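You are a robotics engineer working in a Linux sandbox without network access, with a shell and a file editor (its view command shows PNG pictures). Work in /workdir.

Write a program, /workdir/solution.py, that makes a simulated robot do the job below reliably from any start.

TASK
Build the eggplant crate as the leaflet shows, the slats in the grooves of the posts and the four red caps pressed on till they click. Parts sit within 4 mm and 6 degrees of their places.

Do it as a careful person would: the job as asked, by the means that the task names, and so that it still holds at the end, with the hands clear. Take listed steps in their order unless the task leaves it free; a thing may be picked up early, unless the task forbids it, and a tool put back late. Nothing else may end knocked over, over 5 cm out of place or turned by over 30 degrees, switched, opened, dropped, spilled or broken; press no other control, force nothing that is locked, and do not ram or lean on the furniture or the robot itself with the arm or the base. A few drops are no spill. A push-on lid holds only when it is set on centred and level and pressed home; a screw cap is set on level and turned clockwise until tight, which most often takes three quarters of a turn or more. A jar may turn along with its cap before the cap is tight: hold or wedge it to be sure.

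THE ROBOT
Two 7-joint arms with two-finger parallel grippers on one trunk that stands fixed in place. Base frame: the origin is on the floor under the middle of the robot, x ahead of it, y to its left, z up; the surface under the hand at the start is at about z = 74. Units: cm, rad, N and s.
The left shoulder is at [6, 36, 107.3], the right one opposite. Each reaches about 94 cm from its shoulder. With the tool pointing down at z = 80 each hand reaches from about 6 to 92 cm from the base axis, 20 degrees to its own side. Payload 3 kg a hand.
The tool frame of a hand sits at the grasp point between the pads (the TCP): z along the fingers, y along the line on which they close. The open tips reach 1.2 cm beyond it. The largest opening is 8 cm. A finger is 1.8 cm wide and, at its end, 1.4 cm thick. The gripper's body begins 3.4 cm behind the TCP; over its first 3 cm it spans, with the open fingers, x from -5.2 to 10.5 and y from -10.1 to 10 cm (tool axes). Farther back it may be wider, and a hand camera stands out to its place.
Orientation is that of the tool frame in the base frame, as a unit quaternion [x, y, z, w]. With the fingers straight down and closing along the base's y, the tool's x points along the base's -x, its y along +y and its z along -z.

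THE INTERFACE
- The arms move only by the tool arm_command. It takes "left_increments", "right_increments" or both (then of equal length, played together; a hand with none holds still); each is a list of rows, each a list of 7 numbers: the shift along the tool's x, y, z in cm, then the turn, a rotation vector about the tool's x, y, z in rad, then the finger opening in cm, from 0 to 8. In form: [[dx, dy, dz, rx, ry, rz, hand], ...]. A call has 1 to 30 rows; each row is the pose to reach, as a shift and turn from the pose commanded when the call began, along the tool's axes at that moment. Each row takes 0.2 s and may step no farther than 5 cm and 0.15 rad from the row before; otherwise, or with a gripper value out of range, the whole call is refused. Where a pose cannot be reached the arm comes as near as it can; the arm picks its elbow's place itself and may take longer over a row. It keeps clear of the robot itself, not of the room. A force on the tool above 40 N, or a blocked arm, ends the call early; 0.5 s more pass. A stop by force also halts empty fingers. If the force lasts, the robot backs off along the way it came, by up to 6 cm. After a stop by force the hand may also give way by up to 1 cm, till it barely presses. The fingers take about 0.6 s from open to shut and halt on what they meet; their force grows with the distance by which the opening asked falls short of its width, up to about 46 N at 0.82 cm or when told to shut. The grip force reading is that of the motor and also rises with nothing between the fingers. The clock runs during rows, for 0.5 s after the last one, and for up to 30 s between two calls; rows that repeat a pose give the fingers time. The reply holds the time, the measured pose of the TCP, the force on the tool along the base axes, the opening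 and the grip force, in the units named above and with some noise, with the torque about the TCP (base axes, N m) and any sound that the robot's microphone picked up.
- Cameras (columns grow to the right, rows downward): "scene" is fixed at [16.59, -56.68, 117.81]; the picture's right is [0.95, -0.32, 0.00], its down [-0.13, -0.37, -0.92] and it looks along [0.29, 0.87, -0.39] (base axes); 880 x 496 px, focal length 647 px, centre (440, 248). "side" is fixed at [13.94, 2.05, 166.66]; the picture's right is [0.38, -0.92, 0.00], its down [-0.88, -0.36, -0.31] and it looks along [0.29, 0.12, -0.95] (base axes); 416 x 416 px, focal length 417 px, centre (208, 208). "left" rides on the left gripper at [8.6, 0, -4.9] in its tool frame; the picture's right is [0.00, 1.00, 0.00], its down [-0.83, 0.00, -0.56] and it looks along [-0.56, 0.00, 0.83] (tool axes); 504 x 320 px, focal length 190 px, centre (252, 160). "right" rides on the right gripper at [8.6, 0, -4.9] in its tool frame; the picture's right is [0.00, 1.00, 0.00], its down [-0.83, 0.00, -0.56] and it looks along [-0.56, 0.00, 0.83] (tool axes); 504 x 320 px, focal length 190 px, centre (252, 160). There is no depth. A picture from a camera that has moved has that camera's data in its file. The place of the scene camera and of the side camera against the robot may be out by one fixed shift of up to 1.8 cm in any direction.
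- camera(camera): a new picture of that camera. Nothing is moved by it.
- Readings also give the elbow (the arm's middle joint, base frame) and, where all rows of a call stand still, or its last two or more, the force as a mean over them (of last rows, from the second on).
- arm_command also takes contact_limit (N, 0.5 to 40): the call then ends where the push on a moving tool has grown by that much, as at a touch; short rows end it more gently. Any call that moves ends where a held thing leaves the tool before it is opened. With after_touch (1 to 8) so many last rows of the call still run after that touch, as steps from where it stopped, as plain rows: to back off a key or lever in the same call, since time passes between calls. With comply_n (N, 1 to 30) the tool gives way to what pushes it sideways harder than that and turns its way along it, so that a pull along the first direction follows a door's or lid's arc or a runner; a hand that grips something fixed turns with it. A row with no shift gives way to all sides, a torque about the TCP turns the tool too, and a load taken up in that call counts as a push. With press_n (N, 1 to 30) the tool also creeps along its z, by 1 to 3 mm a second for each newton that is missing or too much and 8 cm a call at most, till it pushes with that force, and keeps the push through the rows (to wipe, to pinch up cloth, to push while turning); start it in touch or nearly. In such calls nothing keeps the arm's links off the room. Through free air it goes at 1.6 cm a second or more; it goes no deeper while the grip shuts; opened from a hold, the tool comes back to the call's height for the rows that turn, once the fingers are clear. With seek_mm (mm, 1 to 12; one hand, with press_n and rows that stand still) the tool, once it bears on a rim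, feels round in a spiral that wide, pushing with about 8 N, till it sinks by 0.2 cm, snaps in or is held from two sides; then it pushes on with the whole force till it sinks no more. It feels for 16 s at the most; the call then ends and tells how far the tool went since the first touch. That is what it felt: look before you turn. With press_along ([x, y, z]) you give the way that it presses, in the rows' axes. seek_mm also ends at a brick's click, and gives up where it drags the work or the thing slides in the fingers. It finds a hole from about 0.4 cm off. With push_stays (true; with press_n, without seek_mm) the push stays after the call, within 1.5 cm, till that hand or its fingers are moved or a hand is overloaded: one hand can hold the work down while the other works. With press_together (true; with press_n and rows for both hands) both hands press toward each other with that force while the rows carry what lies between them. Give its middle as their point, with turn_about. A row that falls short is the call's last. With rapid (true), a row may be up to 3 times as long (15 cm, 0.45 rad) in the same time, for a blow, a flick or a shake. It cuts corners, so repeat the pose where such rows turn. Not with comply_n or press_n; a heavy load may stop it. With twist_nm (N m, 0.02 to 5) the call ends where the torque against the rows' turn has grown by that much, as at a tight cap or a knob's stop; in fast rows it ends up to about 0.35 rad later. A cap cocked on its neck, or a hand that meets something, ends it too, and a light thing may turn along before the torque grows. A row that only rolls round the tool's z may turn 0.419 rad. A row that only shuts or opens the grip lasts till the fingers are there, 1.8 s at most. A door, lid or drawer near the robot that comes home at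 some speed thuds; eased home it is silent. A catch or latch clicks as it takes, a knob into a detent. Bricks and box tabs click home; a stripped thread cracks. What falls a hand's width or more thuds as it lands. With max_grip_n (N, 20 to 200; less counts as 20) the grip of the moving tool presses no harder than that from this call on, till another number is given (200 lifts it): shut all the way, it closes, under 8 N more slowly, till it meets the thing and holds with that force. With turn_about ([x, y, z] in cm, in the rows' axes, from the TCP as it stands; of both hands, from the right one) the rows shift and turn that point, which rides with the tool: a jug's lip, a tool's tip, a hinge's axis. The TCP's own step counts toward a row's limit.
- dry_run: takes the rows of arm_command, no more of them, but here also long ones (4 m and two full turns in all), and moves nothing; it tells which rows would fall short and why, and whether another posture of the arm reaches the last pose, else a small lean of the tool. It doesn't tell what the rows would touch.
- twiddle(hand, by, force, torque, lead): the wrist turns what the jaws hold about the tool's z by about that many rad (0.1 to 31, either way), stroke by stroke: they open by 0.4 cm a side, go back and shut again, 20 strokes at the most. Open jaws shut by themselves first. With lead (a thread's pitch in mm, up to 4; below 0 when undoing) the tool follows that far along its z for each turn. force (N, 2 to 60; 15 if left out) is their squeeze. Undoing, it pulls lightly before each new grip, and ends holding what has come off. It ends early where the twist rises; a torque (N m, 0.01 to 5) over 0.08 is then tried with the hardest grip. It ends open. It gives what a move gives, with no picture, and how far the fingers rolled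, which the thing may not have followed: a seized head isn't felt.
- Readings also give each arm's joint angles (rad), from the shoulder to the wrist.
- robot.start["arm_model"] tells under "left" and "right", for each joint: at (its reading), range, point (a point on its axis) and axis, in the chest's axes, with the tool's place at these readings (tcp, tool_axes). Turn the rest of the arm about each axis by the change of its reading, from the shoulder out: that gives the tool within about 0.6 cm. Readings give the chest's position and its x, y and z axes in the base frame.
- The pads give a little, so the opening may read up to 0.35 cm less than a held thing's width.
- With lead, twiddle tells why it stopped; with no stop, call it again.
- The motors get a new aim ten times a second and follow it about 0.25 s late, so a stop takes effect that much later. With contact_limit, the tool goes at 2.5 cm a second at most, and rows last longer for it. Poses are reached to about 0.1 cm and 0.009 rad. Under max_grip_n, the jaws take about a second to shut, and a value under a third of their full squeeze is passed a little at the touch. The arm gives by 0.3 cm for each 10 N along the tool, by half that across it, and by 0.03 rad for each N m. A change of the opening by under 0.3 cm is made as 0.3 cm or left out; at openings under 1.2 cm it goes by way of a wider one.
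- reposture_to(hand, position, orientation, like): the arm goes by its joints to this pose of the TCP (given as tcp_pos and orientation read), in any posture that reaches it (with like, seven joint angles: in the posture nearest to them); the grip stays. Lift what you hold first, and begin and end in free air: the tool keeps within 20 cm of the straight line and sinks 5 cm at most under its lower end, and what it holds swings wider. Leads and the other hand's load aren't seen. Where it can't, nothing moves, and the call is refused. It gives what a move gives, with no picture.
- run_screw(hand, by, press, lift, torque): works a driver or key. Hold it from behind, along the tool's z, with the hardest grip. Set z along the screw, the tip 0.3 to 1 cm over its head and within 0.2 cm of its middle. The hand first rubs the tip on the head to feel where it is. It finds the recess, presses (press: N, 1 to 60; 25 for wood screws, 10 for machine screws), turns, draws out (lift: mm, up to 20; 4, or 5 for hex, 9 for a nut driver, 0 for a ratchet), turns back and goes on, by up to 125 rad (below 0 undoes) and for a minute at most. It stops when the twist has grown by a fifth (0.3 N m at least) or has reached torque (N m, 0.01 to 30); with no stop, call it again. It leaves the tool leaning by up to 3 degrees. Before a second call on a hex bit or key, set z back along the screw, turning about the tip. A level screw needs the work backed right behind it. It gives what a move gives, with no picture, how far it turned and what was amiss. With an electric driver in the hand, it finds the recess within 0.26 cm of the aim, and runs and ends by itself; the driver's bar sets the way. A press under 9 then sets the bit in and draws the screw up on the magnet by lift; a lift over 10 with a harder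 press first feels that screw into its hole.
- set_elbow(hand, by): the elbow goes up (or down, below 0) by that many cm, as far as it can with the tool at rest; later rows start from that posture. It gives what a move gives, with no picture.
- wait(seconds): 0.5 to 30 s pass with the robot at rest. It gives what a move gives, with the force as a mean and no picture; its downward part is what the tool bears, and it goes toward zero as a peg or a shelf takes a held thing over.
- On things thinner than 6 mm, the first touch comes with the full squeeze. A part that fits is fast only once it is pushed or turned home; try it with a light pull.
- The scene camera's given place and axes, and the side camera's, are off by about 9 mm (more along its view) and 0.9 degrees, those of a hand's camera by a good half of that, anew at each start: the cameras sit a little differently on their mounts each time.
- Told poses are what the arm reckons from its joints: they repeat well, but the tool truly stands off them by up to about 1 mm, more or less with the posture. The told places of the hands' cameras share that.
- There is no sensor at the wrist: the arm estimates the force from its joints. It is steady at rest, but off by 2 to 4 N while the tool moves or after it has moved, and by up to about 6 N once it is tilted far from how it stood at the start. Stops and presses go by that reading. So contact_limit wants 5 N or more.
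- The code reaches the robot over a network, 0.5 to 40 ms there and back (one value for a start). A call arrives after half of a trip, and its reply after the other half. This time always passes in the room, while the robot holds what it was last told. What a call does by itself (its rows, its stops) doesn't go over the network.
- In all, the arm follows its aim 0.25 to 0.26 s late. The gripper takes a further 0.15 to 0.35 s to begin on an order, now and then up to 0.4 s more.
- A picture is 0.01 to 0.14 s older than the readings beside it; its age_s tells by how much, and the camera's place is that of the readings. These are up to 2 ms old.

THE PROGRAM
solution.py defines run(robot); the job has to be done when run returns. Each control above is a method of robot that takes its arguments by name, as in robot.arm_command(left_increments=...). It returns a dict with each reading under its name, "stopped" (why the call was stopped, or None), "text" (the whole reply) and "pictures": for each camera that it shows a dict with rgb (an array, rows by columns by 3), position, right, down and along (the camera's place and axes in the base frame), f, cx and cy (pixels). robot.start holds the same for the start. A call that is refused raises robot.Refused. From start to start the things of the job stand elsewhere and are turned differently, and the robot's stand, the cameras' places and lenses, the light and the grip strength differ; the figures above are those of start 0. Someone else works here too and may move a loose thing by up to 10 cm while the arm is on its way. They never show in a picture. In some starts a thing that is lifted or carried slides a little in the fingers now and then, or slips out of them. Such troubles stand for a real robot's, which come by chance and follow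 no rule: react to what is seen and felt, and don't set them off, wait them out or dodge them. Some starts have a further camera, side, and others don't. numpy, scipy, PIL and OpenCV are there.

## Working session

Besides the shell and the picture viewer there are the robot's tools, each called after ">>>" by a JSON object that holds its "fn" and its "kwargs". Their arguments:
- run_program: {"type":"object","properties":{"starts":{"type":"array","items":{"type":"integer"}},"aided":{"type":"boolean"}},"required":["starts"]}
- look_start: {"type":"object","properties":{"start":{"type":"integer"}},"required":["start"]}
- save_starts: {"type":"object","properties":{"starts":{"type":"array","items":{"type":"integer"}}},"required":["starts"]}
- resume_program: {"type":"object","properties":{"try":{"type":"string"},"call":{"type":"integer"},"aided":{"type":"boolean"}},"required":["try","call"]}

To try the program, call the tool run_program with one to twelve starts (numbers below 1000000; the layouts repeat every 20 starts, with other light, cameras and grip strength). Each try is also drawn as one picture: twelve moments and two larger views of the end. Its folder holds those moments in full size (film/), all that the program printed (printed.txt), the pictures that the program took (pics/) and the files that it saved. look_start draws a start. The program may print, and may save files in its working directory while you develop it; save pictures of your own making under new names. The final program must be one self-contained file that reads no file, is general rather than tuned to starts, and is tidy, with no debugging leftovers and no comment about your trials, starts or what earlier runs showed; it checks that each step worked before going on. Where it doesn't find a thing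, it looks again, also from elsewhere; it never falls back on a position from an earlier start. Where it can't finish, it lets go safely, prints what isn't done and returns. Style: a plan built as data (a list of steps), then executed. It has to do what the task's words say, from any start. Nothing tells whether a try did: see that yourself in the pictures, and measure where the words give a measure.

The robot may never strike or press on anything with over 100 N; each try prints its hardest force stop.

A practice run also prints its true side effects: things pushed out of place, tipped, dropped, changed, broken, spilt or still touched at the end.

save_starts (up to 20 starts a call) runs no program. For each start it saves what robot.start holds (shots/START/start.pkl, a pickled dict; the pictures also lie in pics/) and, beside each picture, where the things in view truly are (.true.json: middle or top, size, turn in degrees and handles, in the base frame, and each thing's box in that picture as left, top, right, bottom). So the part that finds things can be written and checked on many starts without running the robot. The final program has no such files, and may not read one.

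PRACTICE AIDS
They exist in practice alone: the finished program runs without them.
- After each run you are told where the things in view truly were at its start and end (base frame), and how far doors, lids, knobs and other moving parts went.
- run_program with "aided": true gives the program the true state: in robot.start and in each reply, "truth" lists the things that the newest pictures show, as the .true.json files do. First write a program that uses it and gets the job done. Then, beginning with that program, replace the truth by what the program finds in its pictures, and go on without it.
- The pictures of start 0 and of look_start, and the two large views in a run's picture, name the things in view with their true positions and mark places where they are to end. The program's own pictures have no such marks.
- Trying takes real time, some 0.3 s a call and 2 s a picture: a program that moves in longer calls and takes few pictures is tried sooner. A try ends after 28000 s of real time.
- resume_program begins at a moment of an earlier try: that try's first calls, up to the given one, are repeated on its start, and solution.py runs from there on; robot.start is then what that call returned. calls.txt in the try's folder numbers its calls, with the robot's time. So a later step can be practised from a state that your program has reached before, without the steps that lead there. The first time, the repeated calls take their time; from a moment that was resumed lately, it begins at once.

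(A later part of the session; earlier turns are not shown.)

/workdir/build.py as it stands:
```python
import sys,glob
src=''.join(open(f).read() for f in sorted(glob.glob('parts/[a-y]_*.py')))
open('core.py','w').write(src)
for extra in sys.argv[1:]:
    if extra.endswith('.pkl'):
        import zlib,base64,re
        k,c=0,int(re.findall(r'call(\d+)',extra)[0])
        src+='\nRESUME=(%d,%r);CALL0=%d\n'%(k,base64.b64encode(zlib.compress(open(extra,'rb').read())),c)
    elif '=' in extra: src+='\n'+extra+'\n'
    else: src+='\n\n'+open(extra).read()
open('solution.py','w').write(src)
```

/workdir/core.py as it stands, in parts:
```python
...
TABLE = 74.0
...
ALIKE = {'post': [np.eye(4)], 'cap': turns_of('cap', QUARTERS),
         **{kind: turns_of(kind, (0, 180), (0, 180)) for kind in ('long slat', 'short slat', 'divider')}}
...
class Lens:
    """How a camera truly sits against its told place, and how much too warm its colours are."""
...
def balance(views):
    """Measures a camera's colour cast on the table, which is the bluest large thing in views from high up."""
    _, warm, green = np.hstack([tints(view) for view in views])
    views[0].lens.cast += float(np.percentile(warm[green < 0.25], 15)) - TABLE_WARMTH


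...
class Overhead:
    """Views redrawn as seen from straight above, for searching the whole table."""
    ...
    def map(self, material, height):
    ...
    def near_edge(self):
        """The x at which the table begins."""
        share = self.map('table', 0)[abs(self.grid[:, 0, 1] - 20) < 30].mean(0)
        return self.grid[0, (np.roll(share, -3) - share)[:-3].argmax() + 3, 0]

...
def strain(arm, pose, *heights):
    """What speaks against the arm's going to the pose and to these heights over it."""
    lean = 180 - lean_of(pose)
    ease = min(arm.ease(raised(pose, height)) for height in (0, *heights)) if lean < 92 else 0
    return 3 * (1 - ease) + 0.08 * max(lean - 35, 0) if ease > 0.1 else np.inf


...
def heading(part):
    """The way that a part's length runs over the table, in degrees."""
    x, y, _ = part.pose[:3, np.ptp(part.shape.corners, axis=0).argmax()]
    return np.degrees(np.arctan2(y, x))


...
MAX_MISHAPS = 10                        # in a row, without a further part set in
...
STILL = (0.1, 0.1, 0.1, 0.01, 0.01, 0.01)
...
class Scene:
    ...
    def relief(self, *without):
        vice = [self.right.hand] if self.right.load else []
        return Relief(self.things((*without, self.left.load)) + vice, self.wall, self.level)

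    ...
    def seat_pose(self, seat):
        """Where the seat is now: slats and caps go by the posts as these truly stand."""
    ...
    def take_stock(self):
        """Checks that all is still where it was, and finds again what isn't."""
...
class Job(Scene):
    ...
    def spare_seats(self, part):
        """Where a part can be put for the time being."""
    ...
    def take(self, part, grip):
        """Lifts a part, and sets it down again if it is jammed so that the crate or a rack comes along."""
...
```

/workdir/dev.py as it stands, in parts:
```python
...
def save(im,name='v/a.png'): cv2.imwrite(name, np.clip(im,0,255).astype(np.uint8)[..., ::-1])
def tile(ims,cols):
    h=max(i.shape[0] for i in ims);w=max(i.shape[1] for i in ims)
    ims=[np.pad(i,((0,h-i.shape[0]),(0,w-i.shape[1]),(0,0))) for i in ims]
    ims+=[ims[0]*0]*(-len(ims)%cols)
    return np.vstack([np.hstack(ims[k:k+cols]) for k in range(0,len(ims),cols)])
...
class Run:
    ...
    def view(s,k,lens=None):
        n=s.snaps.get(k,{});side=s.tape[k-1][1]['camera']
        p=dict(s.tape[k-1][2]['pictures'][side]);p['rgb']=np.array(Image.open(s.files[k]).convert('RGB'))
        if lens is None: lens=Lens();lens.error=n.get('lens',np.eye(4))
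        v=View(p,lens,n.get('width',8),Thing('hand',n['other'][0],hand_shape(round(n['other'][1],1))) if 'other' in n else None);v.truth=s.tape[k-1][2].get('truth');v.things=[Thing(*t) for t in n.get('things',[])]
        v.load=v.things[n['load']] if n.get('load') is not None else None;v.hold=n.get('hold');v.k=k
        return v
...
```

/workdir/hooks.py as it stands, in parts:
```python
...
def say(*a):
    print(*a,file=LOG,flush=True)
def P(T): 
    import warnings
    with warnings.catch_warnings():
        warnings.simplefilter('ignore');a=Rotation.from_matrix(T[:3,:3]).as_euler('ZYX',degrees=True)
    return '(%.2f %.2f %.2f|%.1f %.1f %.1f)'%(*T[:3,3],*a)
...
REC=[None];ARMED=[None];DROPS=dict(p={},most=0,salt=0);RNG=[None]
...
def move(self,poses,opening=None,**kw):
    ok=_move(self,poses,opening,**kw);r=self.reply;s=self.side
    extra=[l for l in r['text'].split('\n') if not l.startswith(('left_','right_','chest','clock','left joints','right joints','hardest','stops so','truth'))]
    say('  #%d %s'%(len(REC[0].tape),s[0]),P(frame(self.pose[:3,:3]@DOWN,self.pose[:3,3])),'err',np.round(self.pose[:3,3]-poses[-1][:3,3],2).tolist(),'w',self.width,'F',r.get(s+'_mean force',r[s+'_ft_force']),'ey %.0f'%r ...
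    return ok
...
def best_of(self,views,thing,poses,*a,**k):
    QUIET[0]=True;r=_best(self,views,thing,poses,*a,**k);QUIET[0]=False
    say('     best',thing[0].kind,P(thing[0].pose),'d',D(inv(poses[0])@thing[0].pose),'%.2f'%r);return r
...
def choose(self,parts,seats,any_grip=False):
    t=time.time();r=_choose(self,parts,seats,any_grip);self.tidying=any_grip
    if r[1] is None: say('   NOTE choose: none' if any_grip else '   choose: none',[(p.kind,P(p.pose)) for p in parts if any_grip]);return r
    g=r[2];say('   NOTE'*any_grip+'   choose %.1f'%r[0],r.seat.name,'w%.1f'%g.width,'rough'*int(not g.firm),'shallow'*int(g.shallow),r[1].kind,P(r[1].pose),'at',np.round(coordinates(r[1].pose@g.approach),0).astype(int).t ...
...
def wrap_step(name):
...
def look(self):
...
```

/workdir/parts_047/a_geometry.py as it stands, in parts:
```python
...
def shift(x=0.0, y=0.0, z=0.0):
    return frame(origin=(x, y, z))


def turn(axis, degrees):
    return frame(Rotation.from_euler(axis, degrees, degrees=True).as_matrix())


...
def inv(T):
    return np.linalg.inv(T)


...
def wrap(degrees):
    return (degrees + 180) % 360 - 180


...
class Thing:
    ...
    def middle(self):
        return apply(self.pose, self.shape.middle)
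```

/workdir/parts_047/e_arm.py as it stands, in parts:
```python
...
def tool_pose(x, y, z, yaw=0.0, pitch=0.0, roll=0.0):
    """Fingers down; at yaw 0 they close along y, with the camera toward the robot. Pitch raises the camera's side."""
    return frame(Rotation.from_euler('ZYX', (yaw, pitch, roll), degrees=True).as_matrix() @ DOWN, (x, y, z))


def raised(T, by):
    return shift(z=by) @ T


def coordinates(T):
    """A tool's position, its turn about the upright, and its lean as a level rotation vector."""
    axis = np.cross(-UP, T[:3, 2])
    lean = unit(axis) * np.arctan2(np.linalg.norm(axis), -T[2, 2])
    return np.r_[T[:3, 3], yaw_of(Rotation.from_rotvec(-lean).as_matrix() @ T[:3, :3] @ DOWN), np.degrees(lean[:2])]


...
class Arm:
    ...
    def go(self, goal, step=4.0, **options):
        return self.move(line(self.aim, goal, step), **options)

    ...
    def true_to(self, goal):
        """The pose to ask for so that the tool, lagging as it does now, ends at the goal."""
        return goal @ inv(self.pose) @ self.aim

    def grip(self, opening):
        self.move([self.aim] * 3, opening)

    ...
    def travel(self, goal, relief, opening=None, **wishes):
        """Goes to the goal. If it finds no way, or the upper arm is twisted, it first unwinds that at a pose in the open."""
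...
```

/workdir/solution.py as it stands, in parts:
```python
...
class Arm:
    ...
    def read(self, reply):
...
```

View /workdir/v/a.png

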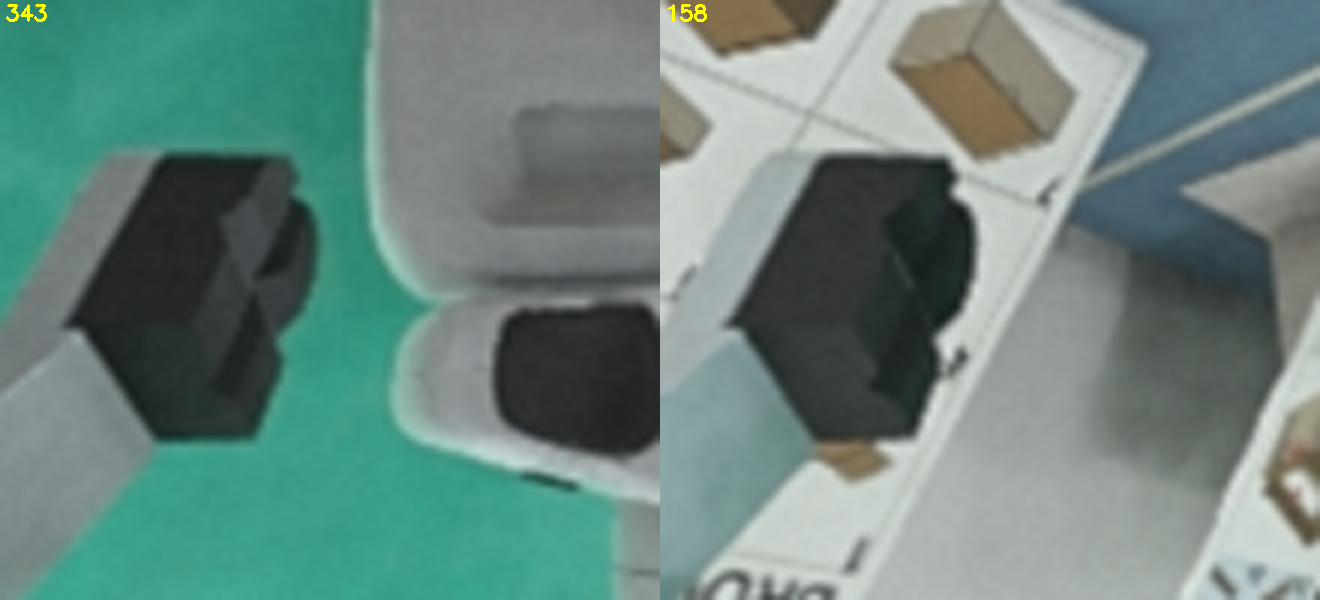

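```bash
cd /workdir && cat > exp1.py <<'E'
def lay(self):
    arm=self.left;part=[p for p in self.parts if p.kind=='divider'][0]
    ch=self.choose([part],[s for s in self.spare_seats(part) if s.name=='table'])
    self.take(ch.part,ch.grip)
    put=self.seat_pose(ch.seat)@ch.twirl;spot=put[:2,3]
    pose=shift(*spot,TABLE+0.5)@turn('z',0)@turn('x',25)@(np.eye(4) if part.pose[2,2]>0 else ALIKE['divider'][2])
    pose=min([pose,pose@ALIKE['divider'][1]],key=lambda T:strain(arm,T@inv(arm.hold),8)+abs(wrap(coordinates(T@inv(arm.hold))[3]))/90)
    arm.travel(raised(pose@inv(arm.hold),6),self.relief());arm.go(pose@inv(arm.hold),1.0)
    arm.load=None;arm.grip(8);arm.go(raised(arm.aim,12),1.5)
    self.take_stock()
def wedge(self):
    arm=self.left;part=[p for p in self.parts if p.kind=='divider'][0]
    say('divider',P(part.pose),part.middle)
    goal=min([tool_pose(*part.middle[:2],TABLE+1.25,heading(part)+y,0) for y in (0,180)],key=lambda T:strain(arm,T,8))
    arm.travel(raised(goal,5),self.relief(),8)
    self.best_of([arm.look()],[part],[part.pose],STILL)
    goal=arm.true_to(tool_pose(*part.middle[:2],TABLE+1.25,coordinates(goal)[3],0))
    arm.go(raised(goal,1.0),1.0);arm.look()
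    for lim in (8,15,25):
        if arm.go(goal,0.15,contact_limit=lim): break
    arm.look()
    arm.grip(0);arm.go(raised(arm.aim,5),0.6);arm.look()
    self.watch_load=None
    arm.go(arm.aim@turn('y',25));arm.go(raised(arm.aim,10),4);v=arm.look();say([t for t in REC[0].tape[-1][2]['truth'] if t['name']=='divider'])
Job.lay=lay;Job.wedge=wedge;wrap_step('lay');wrap_step('wedge')
PLAN=[('survey',),('lay',),('wedge',)];MAX_MISHAPS=1
E
python build.py hooks.py exp1.py; grep -n "def grip" -A14 parts/e_arm.py; grep -n "def true_to" -A8 parts/e_arm.py; grep -n "def travel" -A40 parts/e_arm.py;  grep -n "def tool_pose" -A6 parts/a_geometry.py
```

```text
336:    def grip(self, opening):
337-        self.move([self.aim] * 3, opening)
338-
339-    def outline(self, opening):
340-        """Points on the hand and on its load, which may slide down a little, in the tool frame."""
341-        if self.load:
342-            load = apply(self.hold, self.load.shape.points)
343-            return np.vstack([hand_skin(round(self.width, 1)), load, load + (0, 0, 0.9)])
344-        return hand_skin(round(max(opening, self.width), 1))
345-
346-    def gap_to_other(self, poses, opening):
347-        """How near this hand comes to the other hand, or to its forearm, at these poses."""
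348-        other, points = self.other, self.outline(opening)[::7]
349-        points = np.vstack([apply(T, points) for T in poses])
350-        hand = cKDTree(apply(other.pose, other.outline(other.width)[::3])).query(points, distance_upper_bound=6)[0]
332:    def true_to(self, goal):
333-        """The pose to ask for so that the tool, lagging as it does now, ends at the goal."""
334-        return goal @ inv(self.pose) @ self.aim
335-
336-    def grip(self, opening):
337-        self.move([self.aim] * 3, opening)
338-
339-    def outline(self, opening):
340-        """Points on the hand and on its load, which may slide down a little, in the tool frame."""
416:    def travel(self, goal, relief, opening=None, **wishes):
417-        """Goes to the goal. If it finds no way, or the upper arm is twisted, it first unwinds that at a pose in the open."""
418-        if (self.load or abs(self.joints[2]) < 1.3) and self.get_to(goal, relief, opening, **wishes):
419-            return
420-        clearing = tool_pose(53, 18 * self.sign, 104, -45 * self.sign, 10)
421-        back = raised(self.came_from, max(relief.rise(apply(self.came_from, self.outline(8)), 1.5) + 1.5, 0))
422-        cleared = self.get_to(clearing, relief, opening) or (self.get_to(back, relief, opening) and self.get_to(clearing, relief, opening))
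423-        if cleared or (not self.load and abs(self.joints[1]) < 0.2):
424-            self.unwind()
425-        if not self.get_to(goal, relief, opening, **wishes):
426-            raise Trouble(f'the {self.side} hand has no free way')
```

>>> {"fn": "run_program", "kwargs": {"starts": [16], "aided": true}}

```text
start 16: the program ran to its end; ended at 261 s after 113 calls; force stops 0; side effects: none; picture: runs/048_start16/film.png
truly, at the start (base frame, cm): crate floor middle [63.3, 18.9, 75.6], turned -89.0 degrees; corner post middle [51.5, 28.8, 80.1], turned -90.0 degrees; corner post middle [51.5, 23.4, 80.1], turned 0.0 degrees; corner post middle [51.5, 18.0, 80.1], turned -90.0 degrees; corner post middle [51.5, 12.6, 80.1], turned -180.0 degrees; long slat middle [64.5, 50.7, 77.0], turned 16.0 degrees; short slat middle [57.6, 1.3, 77.0], turned 34.0 degrees; long slat middle [65.5, 47.4, 77.0], turned 16.0 degrees; short slat middle [59.5, -1.6, 77.0], turned 34.0 degrees; long slat middle [66.4, 44.1, 77.0], turned 16.0 degrees; short slat middle [61.3, -4.4, 77.0], turned 34.0 degrees; long slat middle [67.4, 40.9, 77.0], turned 16.0 degrees; short slat middle [63.2, -7.2, 77.0], turned 34.0 degrees; divider middle [65.1, -10.1, 78.9], turned 34.0 degrees; corner cap middle [50.2, 46.6, 74.8], turned 43.0 degrees; corner cap middle [45.1, 7.0, 74.8], turned 51.0 degrees
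truly, at the end (base frame, cm): crate floor middle [63.3, 18.9, 75.6], turned -89.0 degrees; corner post middle [51.5, 28.8, 80.1], turned -90.0 degrees; corner post middle [51.5, 23.4, 80.1], turned 0.0 degrees; corner post middle [51.5, 18.0, 80.1], turned -90.0 degrees; corner post middle [51.5, 12.6, 80.1], turned -180.0 degrees; long slat middle [64.5, 50.7, 77.0], turned 16.0 degrees; short slat middle [57.6, 1.2, 77.0], turned 33.0 degrees; long slat middle [65.5, 47.4, 77.0], turned 16.0 degrees; short slat middle [59.4, -1.6, 77.0], turned 33.0 degrees; long slat middle [66.4, 44.1, 77.0], turned 16.0 degrees; short slat middle [61.3, -4.5, 77.0], turned 33.0 degrees; long slat middle [67.4, 40.9, 77.0], turned 16.0 degrees; short slat middle [63.1, -7.3, 77.0], turned 33.0 degrees; divider middle [75.6, -2.8, 74.3], turned 1.0 degrees; corner cap middle [50.2, 46.6, 74.8], turned 43.0 degrees; corner cap middle [45.1, 7.0, 74.8], turned 51.0 degrees
time 249
```

```bash
cd /workdir && sed -n '/== lay/,$p' runs/048_start16/log.txt | grep -v "fit #" | cut -c1-230 | tail -32; tail -12 runs/048_start16/calls.txt
```

```text
     best short slat (63.24 -7.21 74.74|33.6 -0.2 -0.7) d [-0.01 -0.03 -0.02|-0.5 -0.2 0.1] 0.94
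     best short slat (57.58 1.33 74.73|33.6 -0.0 -0.1) d [-0.04 0.03 -0.03|0.4 0.2 0.0] 0.96
     best short slat (61.34 -4.36 74.74|33.4 -0.3 -0.2) d [-0.03 -0.04 -0.02|-0.4 -0.2 -0.2] 0.91
     best short slat (59.45 -1.49 74.75|33.5 -0.4 -0.1) d [-0.02 -0.01 0.00|-0.3 -0.3 -0.2] 0.93
     best divider (75.39 1.68 74.50|0.4 -1.5 25.0) d [0.04 0.00 -0.02|-0.1 -1.3 1.0] 0.19
     best cap (42.50 19.67 74.32|15.7 -7.6 -2.1) d [0.02 0.02 0.01|-0.2 0.2 -0.2] 0.92
     best cap (50.16 46.70 73.99|43.3 -0.6 0.1) d [0.07 -0.01 -0.01|0.1 -0.6 -0.1] 0.90
     best cap (42.71 -0.70 73.99|65.0 0.3 -0.4) d [0.04 -0.01 -0.01|-0.4 0.3 0.0] 0.92
     best cap (45.07 7.02 73.96|51.2 -0.0 -0.7) d [0.01 -0.02 -0.04|-0.7 -0.0 0.2] 0.92
     best divider (75.34 -5.04 74.39|-1.1 0.5 -90.5) d [-11.79 24.15 -1.40|-2.5 -127.2 126.0] 0.92
     best divider (75.34 -5.04 74.38|-1.1 0.4 -90.5) d [-0.00 0.01 0.00|0.0 -0.0 -0.1] 0.92
  #85 l (72.12 1.64 85.39|-0.3 10.3 0.1) err [-0.04, 0.03, 0.04] w 8.0 F [-0.75, -1.52, -0.2] ey 18  
  #88 l (74.58 1.88 85.24|64.9 20.0 0.1) err [0.04, 0.06, 0.02] w 8.0 F [-1.5, -0.37, -0.59] ey 19  
  #91 l (73.33 1.33 85.32|-60.1 5.2 0.0) err [0.04, 0.03, 0.02] w 8.0 F [-0.27, -0.95, -0.22] ey 17  
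  #94 l (73.97 0.44 85.36|-120.1 10.1 -0.1) err [0.01, -0.04, 0.01] w 8.0 F [0.05, -0.76, -0.61] ey 17  
  #97 l (72.73 -0.95 85.05|179.8 24.7 -0.2) err [-0.01, -0.01, 0.02] w 8.0 F [0.46, -0.73, -0.52] ey 18  
     best divider (75.34 -5.01 74.31|-0.9 -0.2 -89.9) d [0.00 0.07 0.03|0.6 -0.2 -0.6] 0.98
     best divider (75.34 -5.01 74.31|-0.9 -0.2 -89.8) d [-0.00 -0.00 -0.00|0.0 -0.0 -0.0] 0.98
   NOTE stock: missing [] astray [('divider', [75.4, -0.9, 74.3], 90)]
== wedge #98 t 231
divider (75.34 -5.01 74.31|-0.9 -0.2 -89.8) [75.40084202 -0.90679434 74.32312972]
  #101 l (75.39 -0.90 80.28|-1.0 0.5 0.1) err [-0.01, 0.01, 0.03] w 8.0 F [-0.18, -0.18, 0.6] ey 17  
     best divider (75.34 -5.00 74.24|-0.9 -0.4 -89.9) d [-0.00 0.07 0.01|-0.1 -0.0 -0.2] 0.99
  #103 l (75.39 -0.96 76.23|-1.0 -0.1 0.1) err [-0.05, 0.01, 0.01] w 8.0 F [0.47, -0.02, 0.4] ey 17  
  #105 l (75.49 -0.96 75.85|-1.0 0.0 0.1) err [0.05, 0.01, 0.63] w 8.0 F [-1.2, -0.6, 0.9] ey 17 {'contact_limit': 8} stopped in row 7 (left hand): the force on the tool changed by as much as was asked; the commanded pose now lies
  #106 l (75.52 -0.96 75.82|-0.5 -0.6 0.0) err [0.08, 0.01, 0.6] w 8.0 F [-2.37, 2.28, 7.82] ey 17 {'contact_limit': 15} 
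  #108 l (75.55 -1.06 75.88|-0.5 -0.6 -0.1) err [0.03, -0.1, 0.06] w 0.0 F [-0.83, 0.96, 8.66] ey 17  
  #109 l (75.42 -0.93 80.17|-0.5 -0.2 0.0) err [-0.1, 0.03, -0.65] w 0.0 F [-0.51, -0.48, -2.28] ey 17  
     truth #110 OFF divider [75.6, -2.8, 74.3] d[0.2, -1.9, 0.1] tilt 90
  #111 l (75.33 -0.78 80.21|-0.5 6.1 -0.3) err [-0.09, 0.15, 0.04] w 0.0 F [-0.2, -1.3, -0.5] ey 21  left hand out of reach, approached as far as the arm can: row 2 (row 2: the arm is stretched; short by 0.1 cm and 0.105 rad)
  #112 l (75.36 -0.78 90.24|-0.5 6.1 -0.3) err [0.03, 0.0, 0.03] w 0.0 F [-0.71, -0.74, -0.68] ey 20  
[{'name': 'divider', 'centre': [75.6, -2.8, 74.3], 'size': [11.4, 0.7, 8.2], 'yaw': 1.0, 'tilt': 90, 'foot_top_z': [74.0, 74.7]}]
102 247.0 s camera
103 249.0 s arm_command
104 249.0 s camera
105 251.0 s arm_command
106 252.9 s arm_command
107 253.0 s camera
108 255.3 s arm_command
109 258.1 s arm_command
110 258.1 s camera
111 259.6 s arm_command
112 261.2 s arm_command
113 261.2 s camera
```

```bash
cd /workdir && ls runs/048_start16/*.pkl && cat > exp2.py <<'E'
def wedge(self):
    arm=self.left;part=[p for p in self.parts if p.kind=='divider'][0]
    for d in (2.0,):
        c=part.middle[:2]+np.array([-5.67+d,4.1-d])
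        goal=min([tool_pose(*c,TABLE+1.3,heading(part)+y,0) for y in (-45,135)],key=lambda T:strain(arm,T,8))
        c=part.middle[:2]+np.array([-5.67+d,4.1-d]);goal[:2,3]=c+np.array([-0.9,0.9])*0.707
        arm.travel(raised(goal,5),self.relief(),7)
        goal=arm.true_to(goal)
        arm.go(goal,0.5,contact_limit=8);arm.look()
        arm.move([arm.aim]*8,0,max_grip_n=20);arm.look();arm.go(raised(arm.aim,5),0.6);arm.look()
        say([t for t in REC[0].tape[-1][2]['truth'] if t['name']=='divider'])
Job.wedge=wedge;wrap_step('wedge')
PLAN=[('wedge',)];MAX_MISHAPS=1
E
python build.py hooks.py runs/048_start16/stock_call98.pkl exp2.py; grep -h "edge" runs/0[34]*/log.txt | head -3; grep -n "def near_edge" -A16 parts/*.py;  grep -n "def wall" -A22 parts/d_search.py parts/c_vision.py | head -40
```

```text
runs/048_start16/snaps.pkl
runs/048_start16/state_00_call0.pkl
runs/048_start16/stock_call98.pkl
runs/048_start16/tape.pkl
== wedge #98 t 231
parts/c_vision.py:330:    def near_edge(self):
parts/c_vision.py-331-        """The x at which the table begins."""
parts/c_vision.py-332-        share = self.map('table', 0)[abs(self.grid[:, 0, 1] - 20) < 30].mean(0)
parts/c_vision.py-333-        return self.grid[0, (np.roll(share, -3) - share)[:-3].argmax() + 3, 0]
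parts/c_vision.py-334-
parts/c_vision.py-335-    def search(self, look, allowed=True, count=3):
parts/c_vision.py-336-        """The likeliest places of a standing thing with this look, as (merit, pose)."""
parts/c_vision.py-337-        half = int(max(np.hypot(r[i], r[j]) for *_, rectangles in look for r in rectangles for i in (0, 1) for j in (2, 3)) / self.CELL) + 2
parts/c_vision.py-338-        kernels = {}
parts/c_vision.py-339-        for material, height, weight, rectangles in look:
parts/c_vision.py-340-            layer = np.zeros((2 * half + 1, 2 * half + 1), np.float32)
parts/c_vision.py-341-            for rectangle in rectangles:
parts/c_vision.py-342-                x0, x1, y0, y1 = np.round(np.array(rectangle) / self.CELL).astype(int) + half
parts/c_vision.py-343-                layer[min(y0, y1):max(y0, y1) + 1, min(x0, x1):max(x0, x1) + 1] = 1
parts/c_vision.py-344-            kernels[material, height] = kernels.get((material, height), 0) + weight * layer / layer.sum()
parts/c_vision.py-345-        best, best_yaw = np.full(self.grid.shape[:2], -1.0), np.zeros(self.grid.shape[:2])
parts/c_vision.py-346-        for yaw in range(0, 360, 3):
parts/c_vision.py:318:    def wall(self, beyond):
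parts/c_vision.py-319-        """The table's left edge, where the wall stands, as a line (normal x, normal y, distance) past y = beyond."""
parts/c_vision.py-320-        table, y, best = self.map('table', 0), self.grid[:, 0, 1], (0.0, np.array([0, 1.0, self.grid[-1, 0, 1]]))
parts/c_vision.py-321-        fall = np.maximum(np.roll(table, 2, axis=0) - np.roll(table, -2, axis=0), 0)[:, abs(self.grid[0, :, 0] - 60) < 22]
parts/c_vision.py-322-        for slope in np.arange(-0.2, 0.2, 0.005):
parts/c_vision.py-323-            shear = np.float32([[1, 0, 0], [-slope, 1, slope * fall.shape[1] / 2]])
parts/c_vision.py-324-            merit = cv2.warpAffine(fall, shear, fall.shape[::-1]).mean(1) * (y > beyond) * (y < y[-4])
parts/c_vision.py-325-            if merit.max() > best[0]:
parts/c_vision.py-326-                near = merit * (abs(y - y[merit.argmax()]) < 0.8)
parts/c_vision.py-327-                best = merit.max(), np.array([-slope, 1, near @ y / near.sum() - slope * 60]) / np.hypot(slope, 1)
parts/c_vision.py-328-        return best[1]
parts/c_vision.py-329-
parts/c_vision.py-330-    def near_edge(self):
parts/c_vision.py-331-        """The x at which the table begins."""
parts/c_vision.py-332-        share = self.map('table', 0)[abs(self.grid[:, 0, 1] - 20) < 30].mean(0)
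parts/c_vision.py-333-        return self.grid[0, (np.roll(share, -3) - share)[:-3].argmax() + 3, 0]
parts/c_vision.py-334-
parts/c_vision.py-335-    def search(self, look, allowed=True, count=3):
parts/c_vision.py-336-        """The likeliest places of a standing thing with this look, as (merit, pose)."""
parts/c_vision.py-337-        half = int(max(np.hypot(r[i], r[j]) for *_, rectangles in look for r in rectangles for i in (0, 1) for j in (2, 3)) / self.CELL) + 2
parts/c_vision.py-338-        kernels = {}
parts/c_vision.py-339-        for material, height, weight, rectangles in look:
parts/c_vision.py-340-            layer = np.zeros((2 * half + 1, 2 * half + 1), np.float32)
```

>>> {"fn": "resume_program", "kwargs": {"try": "048_start16", "call": 98, "aided": true}}

```text
start 16: the program ran to its end; ended at 256 s after 8 calls; force stops 0; side effects: none; picture: runs/049_start16/film.png
truly, at the start (base frame, cm): crate floor middle [63.3, 18.9, 75.6], turned -89.0 degrees; corner post middle [51.5, 28.8, 80.1], turned -90.0 degrees; corner post middle [51.5, 23.4, 80.1], turned 0.0 degrees; corner post middle [51.5, 18.0, 80.1], turned -90.0 degrees; corner post middle [51.5, 12.6, 80.1], turned -180.0 degrees; long slat middle [64.5, 50.7, 77.0], turned 16.0 degrees; short slat middle [57.6, 1.3, 77.0], turned 34.0 degrees; long slat middle [65.5, 47.4, 77.0], turned 16.0 degrees; short slat middle [59.5, -1.6, 77.0], turned 34.0 degrees; long slat middle [66.4, 44.1, 77.0], turned 16.0 degrees; short slat middle [61.3, -4.4, 77.0], turned 34.0 degrees; long slat middle [67.4, 40.9, 77.0], turned 16.0 degrees; short slat middle [63.2, -7.2, 77.0], turned 34.0 degrees; divider middle [65.1, -10.1, 78.9], turned 34.0 degrees; corner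 cap middle [50.2, 46.6, 74.8], turned 43.0 degrees; corner cap middle [45.1, 7.0, 74.8], turned 51.0 degrees
truly, at the end (base frame, cm): crate floor middle [63.3, 18.9, 75.6], turned -89.0 degrees; corner post middle [51.5, 28.8, 80.1], turned -90.0 degrees; corner post middle [51.5, 23.4, 80.1], turned 0.0 degrees; corner post middle [51.5, 18.0, 80.1], turned -90.0 degrees; corner post middle [51.5, 12.6, 80.1], turned -180.0 degrees; long slat middle [64.5, 50.7, 77.0], turned 16.0 degrees; short slat middle [57.6, 1.3, 77.0], turned 34.0 degrees; long slat middle [65.5, 47.4, 77.0], turned 16.0 degrees; short slat middle [59.5, -1.6, 77.0], turned 34.0 degrees; long slat middle [66.4, 44.1, 77.0], turned 16.0 degrees; short slat middle [61.2, -4.5, 77.0], turned 34.0 degrees; long slat middle [67.4, 40.9, 77.0], turned 16.0 degrees; short slat middle [63.2, -7.2, 77.0], turned 34.0 degrees; divider middle [77.6, -2.9, 74.3], turned 1.0 degrees; corner cap middle [50.2, 46.6, 74.8], turned 43.0 degrees; corner cap middle [45.1, 7.0, 74.8], turned 51.0 degrees
time 158
```

```bash
cd /workdir && sed -n 282,317p parts/c_vision.py; grep -n "class Relief" -A62 parts/*.py | cut -d- -f3- | cut -c1-200; grep -n "def depth_in" -A6 parts/*.py | cut -d- -f3-; sed -n 346,415p parts/e_arm.py
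```

```text
    beyond = [(a * (length / 2 + 0.4), a * (length / 2 + 1.6), y - 0.35, y + 0.35) for a in SIGNS for y in slots]
    return [('pale', top, 1.5, strips(length, slots)), ('pale', top, -1.0, strips(length, between)), ('pale', top, -0.5, beyond)]


# How the things look from above, the least mistakable first: (material, height, weight, rectangles x0, x1, y0, y1).
LOOKS = {
    'floor': [('pale', DECK, 1.6, [(-10.9, 10.9, -7.6, 7.6)]), ('pale', DECK, -0.8, ring(-10.9, 10.9, -7.6, 7.6)),
              ('pale', DECK, -0.8, strips(16, (-2.6, 2.6), 0.5) +
               [(a * 9.0, a * 10.0, b * 5.7, b * 6.7) for a in SIGNS for b in SIGNS])],
    'short rack': slat_rack_look(SHORT, rack_slots(5)[:4]) + [('green', 7.5, 0.5, strips(SHORT, rack_slots(5)[4:]))],
    'post rack': [('dark', 0.5, 1, [(-8, 2.25, -10.7, 10.7)]), ('wood', 0.5, -1, ring(-8, 2.25, -10.7, 10.7)),
                  ('wood', 11.0, 0.5, strips(2.4, (8.1, 2.7, -2.7, -8.1), 2.4))],
    'long rack': slat_rack_look(LONG, rack_slots(4)),
    'leaflet': [('paper', 0.6, 1, [(0, 1.0, -20.9, 20.9)]), ('table', 0.6, 0.7, [(-1.2, -0.2, -20.9, 20.9)]),
                ('paper', 0.6, -0.3, [(0, 1.0, 21.2, 23), (0, 1.0, -23, -21.2)])],
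}


class Overhead:
    """Views redrawn as seen from straight above, for searching the whole table."""
    CELL = 0.25

    def __init__(self, views, area=(15, 100, -30, 75)):
        self.views, self.colours, self.maps = views, [colours(view) for view in views], {}
        self.grid = np.dstack(np.meshgrid(np.arange(*area[:2], self.CELL), np.arange(*area[2:], self.CELL)))

    def map(self, material, height):
        if (material, height) not in self.maps:
            points, total, count = np.dstack([self.grid, np.full(self.grid.shape[:2], TABLE + height)]), 0, 1e-6
            for view, colour in zip(self.views, self.colours):
                pixels = view.project(points)
                seen = view.shows(pixels) * (sample(view.mask(view.fingers), pixels) < 0.5)
                total, count = total + seen * sample(colour[material], pixels), count + seen
            self.maps[material, height] = (total / count).astype(np.float32)
        return self.maps[material, height]

parts/e_arm.py:25:class Relief:
    """The heights of the table and of what stands on it, and the wall beside it."""
    CELL, ORIGIN, SIZE = 0.125, np.array([5.0, -55.0]), (880, 1080)

    def __init__(self, things, wall, level=TABLE):
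        self.wall, self.widened = wall, {}
        self.heights = np.full(self.SIZE, level, np.float32)
        for thing in things:
            for piece, planes in zip(thing.shape.pieces, thing.shape.faces):
                self.add(apply(thing.pose, piece), planes @ inv(thing.pose))

    def cells(self, points):
        return np.clip(np.round((points[:, :2] - self.ORIGIN) / self.CELL).astype(int), 0, np.subtract(self.SIZE, 1))

    def add(self, corners, planes):
        cells = self.cells(corners)
        low, high = cells.min(0), cells.max(0) + 1
        inside = np.zeros(high - low, np.uint8)
        cv2.fillConvexPoly(inside, cv2.convexHull((cells - low)[:, ::-1].astype(np.int32)), 1)
        x, y = (self.ORIGIN[k] + self.CELL * np.arange(low[k], high[k]) for k in (0, 1))
        top = np.full(inside.shape, corners[:, 2].max())
        for a, b, c, d in planes[planes[:, 2] > 0.1]:
            top = np.minimum(top, (self.CELL * (c < 0.45) - d - a * x[:, None] - b * y) / c)
        patch = self.heights[low[0]:high[0], low[1]:high[1]]
        np.maximum(patch, top * inside, out=patch, casting='unsafe')

    def rise(self, points, margin):
        """How far the points must rise to be over everything within the margin beside them; below 0 if they are."""
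        if margin not in self.widened:
            size = 2 * int(round(margin / self.CELL)) + 1
            self.widened[margin] = cv2.dilate(self.heights, cv2.getStructuringElement(cv2.MORPH_ELLIPSE, (size, size)))
        return (self.widened[margin][tuple(self.cells(points).T)] - points[:, 2]).max()

    def buries(self, thing):
        """Whether something lies on top of the thing."""
        own = cv2.erode(Relief([thing], self.wall).heights, np.ones((3, 3)))
        return ((own > TABLE) & (self.heights > own + 0.3)).sum() > 30

    def free_spots(self, radius, edge, count=3):
        """Places on the table with this much room, far from all that is tall, where the left hand works with ease."""
        low, tall = (distance_transform_edt(self.heights[::4, ::4] < TABLE + z) * 4 * self.CELL for z in (0.1, 4))
        grid = self.ORIGIN + 4 * self.CELL * np.moveaxis(np.indices(low.shape), 0, -1)
        to_wall = self.wall[2] - grid @ self.wall[:2]
        room = np.minimum.reduce([low, to_wall, WORK_WIDTH - to_wall, grid[..., 0] - edge])
        merit = np.minimum(room - radius, 3) + np.minimum(np.minimum(tall, to_wall), 13)
        merit -= 0.5 * np.maximum(abs(np.linalg.norm(grid - (6, 36), axis=2) - 52) - 14, 0) + 100 * (room < radius)
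        for _ in range(count):
            spot = grid[np.unravel_index(merit.argmax(), merit.shape)]
            if merit.max() > -10:
                yield spot
            merit[np.linalg.norm(grid - spot, axis=2) < 6] = -100

    def wall_gap(self, points):
        return (self.wall[2] - points[:, :2] @ self.wall[:2]).min()


# ------------------------------------------------------------------ the arms

class Trouble(Exception):
    """A step did not go as planned."""


def tool_pose(x, y, z, yaw=0.0, pitch=0.0, roll=0.0):
parts/d_search.py:59:def depth_in(things, points):
    """How deep each point lies in the things or in the table; below 0 outside them."""
    return np.max([TABLE - points[:, 2], *(thing.shape.depth(apply(inv(thing.pose), points)) for thing in things)], axis=0)


def overlap(shape, pose, things):
    """How deep a shape at this pose and the things reach into each other; a post's tenon may be in a hole."""
    def gap_to_other(self, poses, opening):
        """How near this hand comes to the other hand, or to its forearm, at these poses."""
        other, points = self.other, self.outline(opening)[::7]
        points = np.vstack([apply(T, points) for T in poses])
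        hand = cKDTree(apply(other.pose, other.outline(other.width)[::3])).query(points, distance_upper_bound=6)[0]
        forearm = cKDTree(np.linspace(apply(other.pose, (0, 0, -self.WRIST_DROP)), other.elbow, 20)).query(points)[0]
        return min(hand.min(), forearm.min() - 9)

    def paths(self, goal, ways):
        """Coordinates from here to the goal by each of the ways (lists of x, y), turning early or late and either way round."""
        a, b = coordinates(self.aim), coordinates(goal)
        angle = wrap(b[3] - a[3])
        for stops, (begin, end), by in itertools.product(ways, ((0, 1), (0.3, 1), (0, 0.6), (0.45, 0.55)), (angle, angle - 360 * np.sign(angle))):
            if self.chain.low[6] - 1.5 < self.joints[6] + self.sign * np.radians(by) < self.chain.high[6] + 1.5:
                corners = np.array([a[:2], *stops, b[:2]])
                along = np.r_[0, np.cumsum(np.linalg.norm(np.diff(corners, axis=0), axis=1) + 1e-3)]
                marks = np.union1d(along / along[-1], (begin, end))
                places = [np.interp(marks * along[-1], along, column) for column in corners.T] + [a[2] + marks * (b[2] - a[2])]
                turns = a[3:] + np.outer(ramp(marks, begin, end), np.r_[by, b[4:] - a[4:]])
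                yield spaced(np.c_[np.transpose(places), turns], 1.5)

    def route(self, goal, relief, opening, may_swing=True, ways=(), onward=0.0, berth=None):
        """A route to the goal, just over everything, from which the arm can go onward down; berth: room to leave the other hand."""
        points, step = self.outline(opening), 2.0 if self.load else 3.5
        gap = min(1.0, *(relief.wall_gap(apply(T, points)) - 0.1 for T in (self.aim, goal)))
        best = (0.0, None)
        for path in self.paths(goal, [*ways, [], [(48, 20 * self.sign)]]):
            outlines = [apply(pose_at(c), points) for c in path]
            if min(relief.wall_gap(outline) for outline in outlines) < gap:
                continue
            path[:, 2] = arch([c[2] + max(relief.rise(outline, 1.5) + 1.5, 0) for c, outline in zip(path, outlines)])
            top, *poses = (pose_at(c) for c in spaced(path, step))
            lift = line(self.aim, top, step) + [top]
            poses += [poses[-1]] + line(poses[-1], goal, step)
            if berth and self.gap_to_other([raised(T, height) for T in poses for height in (0, 5)], opening) < berth:
                break
            if len(self.chain.clear_of_wall(self.joints, lift)) < len(lift):
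                lift, poses = [self.aim], lift + poses
            *_, joints = self.chain.postures(self.joints, lift)
            for swing in self.chain.swings(joints) if may_swing else [[]]:
                comfort = self.chain.least_comfort([joints, *swing][-1], poses + line(goal, raised(goal, -onward)))
                if comfort > best[0] and (swing or self.allows(lift + poses)):
                    best = comfort + 0.15, Route(lift, swing, poses)
                if best[0] > 0.75:
                    break
            if best[0] > 0.4:
                break
        return best[1]

    def follow(self, poses, opening):
        """Goes through the poses, and a little way back if it is stopped."""
        if not self.move(poses, opening):
            self.go(poses[max(np.argmin([sum(apart(T, self.pose)) for T in poses]) - 3, 0)], 2.0)
            raise Trouble(f'the {self.side} hand stopped on its way')

    def get_to(self, goal, relief, opening=None, **wishes):
        """Goes to the goal if there is a route. After a swing of the elbow it plans anew from the posture that it truly has."""
        opening = self.opening if opening is None else opening
        route = self.route(goal, relief, opening, **wishes)
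        for _ in range(2):
            if route and route.swing:
                self.follow(route.lift, opening)
                self.swing(route.lift[-1], route.swing)
                route = self.route(goal, relief, opening, False, **wishes) or self.route(goal, relief, opening, **wishes)
        if route is None or route.swing:
            return False
        self.came_from = route.lift[-1]
        self.follow(route.lift + route.poses, opening)
        return True
```

```bash
cd /workdir && cat dev.py | head -70; python - <<'E'
import glob,pickle,numpy as np
for f in sorted(glob.glob('runs/03[35]*/snaps.pkl'))[:24]:
    s=pickle.load(open(f,'rb'));w=s[max(s)]['wall'];print(f[5:-10],np.round([np.degrees(np.arctan2(-w[0],w[1])),w[2]],1),end='; ')
E
```

```text
from core import *
import pickle,glob,time
def overlay(view, things, zoom=3, crop=None, scenery=None):
    im = cv2.resize(view.rgb, None, fx=zoom, fy=zoom, interpolation=cv2.INTER_CUBIC).clip(0, 255).astype(np.uint8)
    for t in things:
        e=Edges(view,t,scenery or things)
        for p, oo in zip(e.pixels, e.outline):
            u = ((p + 0.5) * zoom - 0.5) * 16
            cv2.circle(im, (int(u[0]), int(u[1])), 10, (255, 0, 255) if oo else (0, 255, 255), -1, cv2.LINE_AA, 4)
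    if crop is not None:
        x0,y0,x1,y1=[int(c*zoom) for c in crop]; im=im[max(y0,0):y1,max(x0,0):x1]
    return im
def save(im,name='v/a.png'): cv2.imwrite(name, np.clip(im,0,255).astype(np.uint8)[..., ::-1])
def tile(ims,cols):
    h=max(i.shape[0] for i in ims);w=max(i.shape[1] for i in ims)
    ims=[np.pad(i,((0,h-i.shape[0]),(0,w-i.shape[1]),(0,0))) for i in ims]
    ims+=[ims[0]*0]*(-len(ims)%cols)
    return np.vstack([np.hstack(ims[k:k+cols]) for k in range(0,len(ims),cols)])
def edge_report(views,things,scenery,minn=15,key=None):
    acc={}
    for v in views:
      for t in things:
        m=Edges(v,t,scenery).search(3)
        if len(m.index)<3: continue
        M=inv(v.pose)@t.pose;p=t.shape.points[m.index];q=apply(M,p);n=m.normals
        b=(v.focal/q[:,2:]*np.c_[n,-(n*q[:,:2]).sum(1)/q[:,2]])@M[:3,:3]
        for e in np.unique(t.shape.edge[m.index]):
            s=t.shape.edge[m.index]==e
            A=acc.setdefault((t.kind,e),[t.shape,[],[],[]]);A[1].append(b[s]);A[2].append(m.offset[s]);A[3].append(m.weight[s])
    for (kind,e),(sh,b,r,w) in acc.items():
        b,r,w=np.vstack(b),np.concatenate(r),np.concatenate(w)
        if w.sum()<minn: continue
        x=np.zeros(3)
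        for c in (2,1,0.6,0.6,0.6):
            ww=w/(1+((r-b@x)/c)**2)**2
            H=b.T@(b*ww[:,None]);x=np.linalg.solve(H+np.eye(3)*30,b.T@(ww*r))
        sd=np.sqrt(np.diag(np.linalg.inv(H+np.eye(3)*30)))
        P=sh.points[sh.edge==e];mid=P.mean(0);ax=np.argmax(abs(sh.tangents[sh.edge==e][0]))
        if key and not key(mid,ax,x): continue
        print(kind,' '.join('%s=%.2f%+.2f%s'%('xyz'[a],mid[a],x[a],'?' if sd[a]>0.03 else '') if a!=ax else '(%.1f)'%mid[a] for a in range(3)),'n',int(w.sum()))

import json
from PIL import Image
import os
class Run:
    def __init__(s,d):
        s.d=d=(glob.glob('runs/'+d)+glob.glob('runs/'+d+'*'))[0];s.start,s.tape=pickle.load(open(d+'/tape.pkl','rb'))
        s.snaps=pickle.load(open(d+'/snaps.pkl','rb')) if os.path.exists(d+'/snaps.pkl') else {}
        files=sorted((f for f in glob.glob(d+'/pics/*.png') if not os.path.basename(f).startswith('000_')),key=lambda f:int(os.path.basename(f).split('_')[0]))
        s.calls=[k+1 for k,t in enumerate(s.tape) if t[0]=='camera'];s.files=dict(zip(s.calls,files[-len(s.calls):]))
    def view(s,k,lens=None):
        n=s.snaps.get(k,{});side=s.tape[k-1][1]['camera']
        p=dict(s.tape[k-1][2]['pictures'][side]);p['rgb']=np.array(Image.open(s.files[k]).convert('RGB'))
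        if lens is None: lens=Lens();lens.error=n.get('lens',np.eye(4))
        v=View(p,lens,n.get('width',8),Thing('hand',n['other'][0],hand_shape(round(n['other'][1],1))) if 'other' in n else None);v.truth=s.tape[k-1][2].get('truth');v.things=[Thing(*t) for t in n.get('things',[])]
        v.load=v.things[n['load']] if n.get('load') is not None else None;v.hold=n.get('hold');v.k=k
        return v
def P(T):
    return '(%.2f %.2f %.2f|%.1f %.1f %.1f)'%(*T[:3,3],*Rotation.from_matrix(T[:3,:3]).as_euler('ZYX',degrees=True))
def D(T):
    d=untwist(T);return '[%.2f %.2f %.2f|%.1f %.1f %.1f]'%(*d[:3],*np.degrees(d[3:]))
class _Rob:
    def __init__(s,start): s.start=start
def state(run,step):
    import core
    f=glob.glob('runs/%s/state_%02d_*'%(run,step))[0]
    class U(pickle.Unpickler):
        def persistent_load(s,p): return getattr(core,p[1]) if p[0]=='c' else SHAPES[p[1]] if p[0]=='s' else None
    return U(open(f,'rb')).load()
def stock(run,call):
033_start129 [ 0.  63.1]; 033_start133 [ 0.  63.4]; 033_start136 [ 0.  58.2]; 033_start137 [ 0.6 52.6]; 033_start138 [ 0.  58.2]; 033_start139 [ 0.  53.1]; 033_start140 [ 0.  53.1]; 033_start141 [ 0.  53.2]; 033_start142 [ 0.  58.2]; 033_start143 [ 0.  58.4]; 033_start144 [ 0.  53.2]; 033_start145 [ 0.  57.9]; 035_start136 [ 0.  58.2]; 
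```

```bash
cd /workdir && python build.py && cat > t112.py <<'E'
from dev import *
ims=[]
for r in ['033_start129','033_start133','033_start136','033_start137','033_start139','033_start140','033_start142','033_start143','033_start145','048_start16']:
    R=Run(r);L=Lens();L.error=R.snaps[[k for k in R.calls if R.snaps[k]['side']=='left'][14]]['lens']
    vs=[R.view(k,L) for k in R.calls[:11] if R.snaps[k]['side']=='left'];balance(vs)
    O=Overhead(vs);out=[]
    e=O.near_edge()
    for v in vs:
        o=Overhead([v]);m=o.map('table',0);x=o.grid[0,:,0]
        rows=(abs(o.grid[:,0,1]-15)<30)&(m[:,abs(x-e-1.5)<0.6].mean(1)>0.6)
        if rows.sum()>20:
            p=m[rows].mean(0);s=abs(x-e)<3;d=np.gradient(p)[s].clip(0)**2;out.append('%.0f:%.2f'%(v.pose[0,3],d@x[s]/d.sum()))
    print(r,e,out)
    if len(ims)<4: ims.append(vs[0].rgb)
save(tile(ims,2))
E
python t112.py
```

```text
033_start129 40.0 ['38:39.44', '53:39.58', '79:39.74', '54:40.13', '50:39.79', '45:39.62', '38:39.43']
033_start133 40.0 ['37:39.46', '52:39.60', '65:39.82', '75:39.82', '52:39.66', '48:39.62', '44:39.61']
033_start136 40.0 ['37:39.54', '53:39.58', '62:39.64', '73:39.80', '44:39.63']
033_start137 34.75 ['38:34.50', '57:34.54', '67:34.43', '58:34.85', '49:34.64', '39:34.53']
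033_start139 34.75 ['37:34.50', '58:34.54', '69:34.53', '59:34.81', '45:34.52', '46:35.07', '39:34.60']
033_start140 24.75 ['37:24.55', '63:24.01', '37:24.56', '32:24.54', '29:24.57']
033_start142 29.75 ['38:29.37', '55:29.56', '55:30.04', '64:29.15', '54:29.60', '46:30.06', '42:29.67', '34:29.50']
033_start143 29.75 ['37:29.46', '57:29.77', '58:29.89', '67:29.56', '44:29.61', '43:29.89', '36:29.57']
033_start145 30.0 ['38:29.50', '52:30.06', '62:29.64', '52:29.61', '44:29.76', '33:29.57']
048_start16 40.0 ['37:39.45', '53:39.54', '62:39.63', '72:39.86', '62:39.45', '44:39.60']
```

View /workdir/v/a.png

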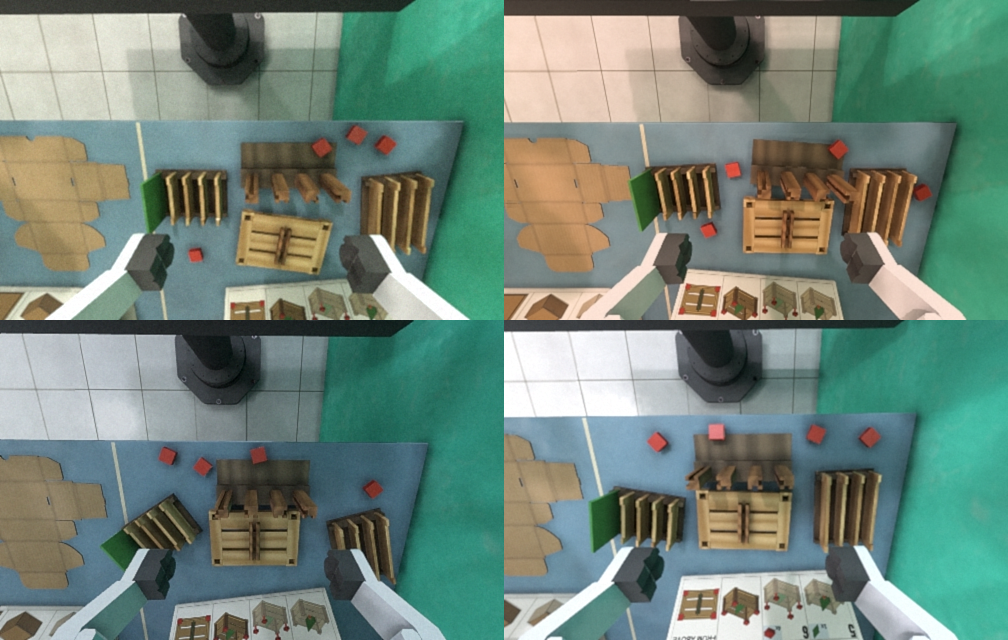

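```bash
cd /workdir && python - <<'E'
import glob,re,collections,os
C=collections.Counter();n=0;div=[]
for d in sorted(glob.glob('runs/0[12345]*')):
    s=open(d+'/solution.py').read() if os.path.exists(d+'/solution.py') else ''
    if not os.path.exists(d+'/printed.txt') or 'RESUME=(' in s or 'DROPS.update' in s or 'PLAN=[' in s: continue
    calls=len(open(d+'/calls.txt').readlines())
    if calls<300: continue
    n+=1;t=open(d+'/printed.txt').read()
    for m in set(re.findall(r'Mishap: (.*)',t)): C[m[:60]]+=1
    if 'divider slipped' in t: div.append((d[5:],'Not done' in t))
print(n);[print(v,k) for k,v in C.most_common(25)];print(div)
E
```

```text
Traceback (most recent call last):
  File "<stdin>", line 6, in <module>
FileNotFoundError: [Errno 2] No such file or directory: 'runs/011_start7/calls.txt'
```

```bash
cd /workdir && cat > t113.py <<'E'
import glob,re,collections,os
C=collections.Counter();n=0;div=[]
for d in sorted(glob.glob('runs/0[12345]*')):
    if not all(os.path.exists(d+f) for f in('/printed.txt','/calls.txt','/solution.py')): continue
    s=open(d+'/solution.py').read()
    if 'RESUME=(' in s or 'DROPS.update' in s or 'PLAN=[' in s: continue
    calls=len(open(d+'/calls.txt').readlines())
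    if calls<300: continue
    n+=1;t=open(d+'/printed.txt').read()
    for m in set(re.findall(r'Mishap: (.*)',t)): C[m[:60]]+=1
    if 'divider slipped' in t: div.append((d[5:],'Not done' in t))
print(n);[print(v,k) for k,v in C.most_common(25)];print(div)
E
python t113.py
```

```text
87
11 the short slat slipped out of the fingers
8 the cap is not where it was
6 the left hand has no free way
6 the long slat slipped out of the fingers
5 the cap slipped out of the fingers
3 no long slat can be brought to its place
3 the cap did not click
3 the hand has no room to set the cap in
3 no cap can be brought to its place
2 the divider is not where it was
2 the cap does not go in
2 the left hand stopped on its way
2 the cap does not stay put in the fingers
2 the post slipped out of the fingers
2 no divider can be brought to its place
1 the post is not where it was
1 the left elbow cannot swing round
1 the short slat does not sit right
1 the cap does not sit right
1 the fingers missed the cap
1 the long slat is jammed
1 the fingers met something beside the long rack
1 the fingers met something beside the long slat
1 the divider slipped out of the fingers
[('047_start176', True)]
```

```bash
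cd /workdir && cat > t114.py <<'E'
import glob,re,os
n=0
for d in sorted(glob.glob('runs/03[3-6]*')+glob.glob('runs/04[1-7]*')+glob.glob('runs/05*')):
    if not os.path.exists(d+'/calls.txt'): continue
    L=[l.split() for l in open(d+'/calls.txt') if l.split()]
    if len(L)<300: continue
    n+=1;s=''.join({'camera':'c','arm_command':'A','dry_run':'d'}.get(l[-1],'R') for l in L)
    k=[int(L[m.start()+2][0]) for m in re.finditer('(?=ccAAAcc)',s)]
    if k: print(d,k)
print(n)
E
python t114.py; python build.py hooks.py
```

```text
runs/033_start129 [891, 903]
runs/036_start157 [361]
runs/047_start173 [142]
56
```

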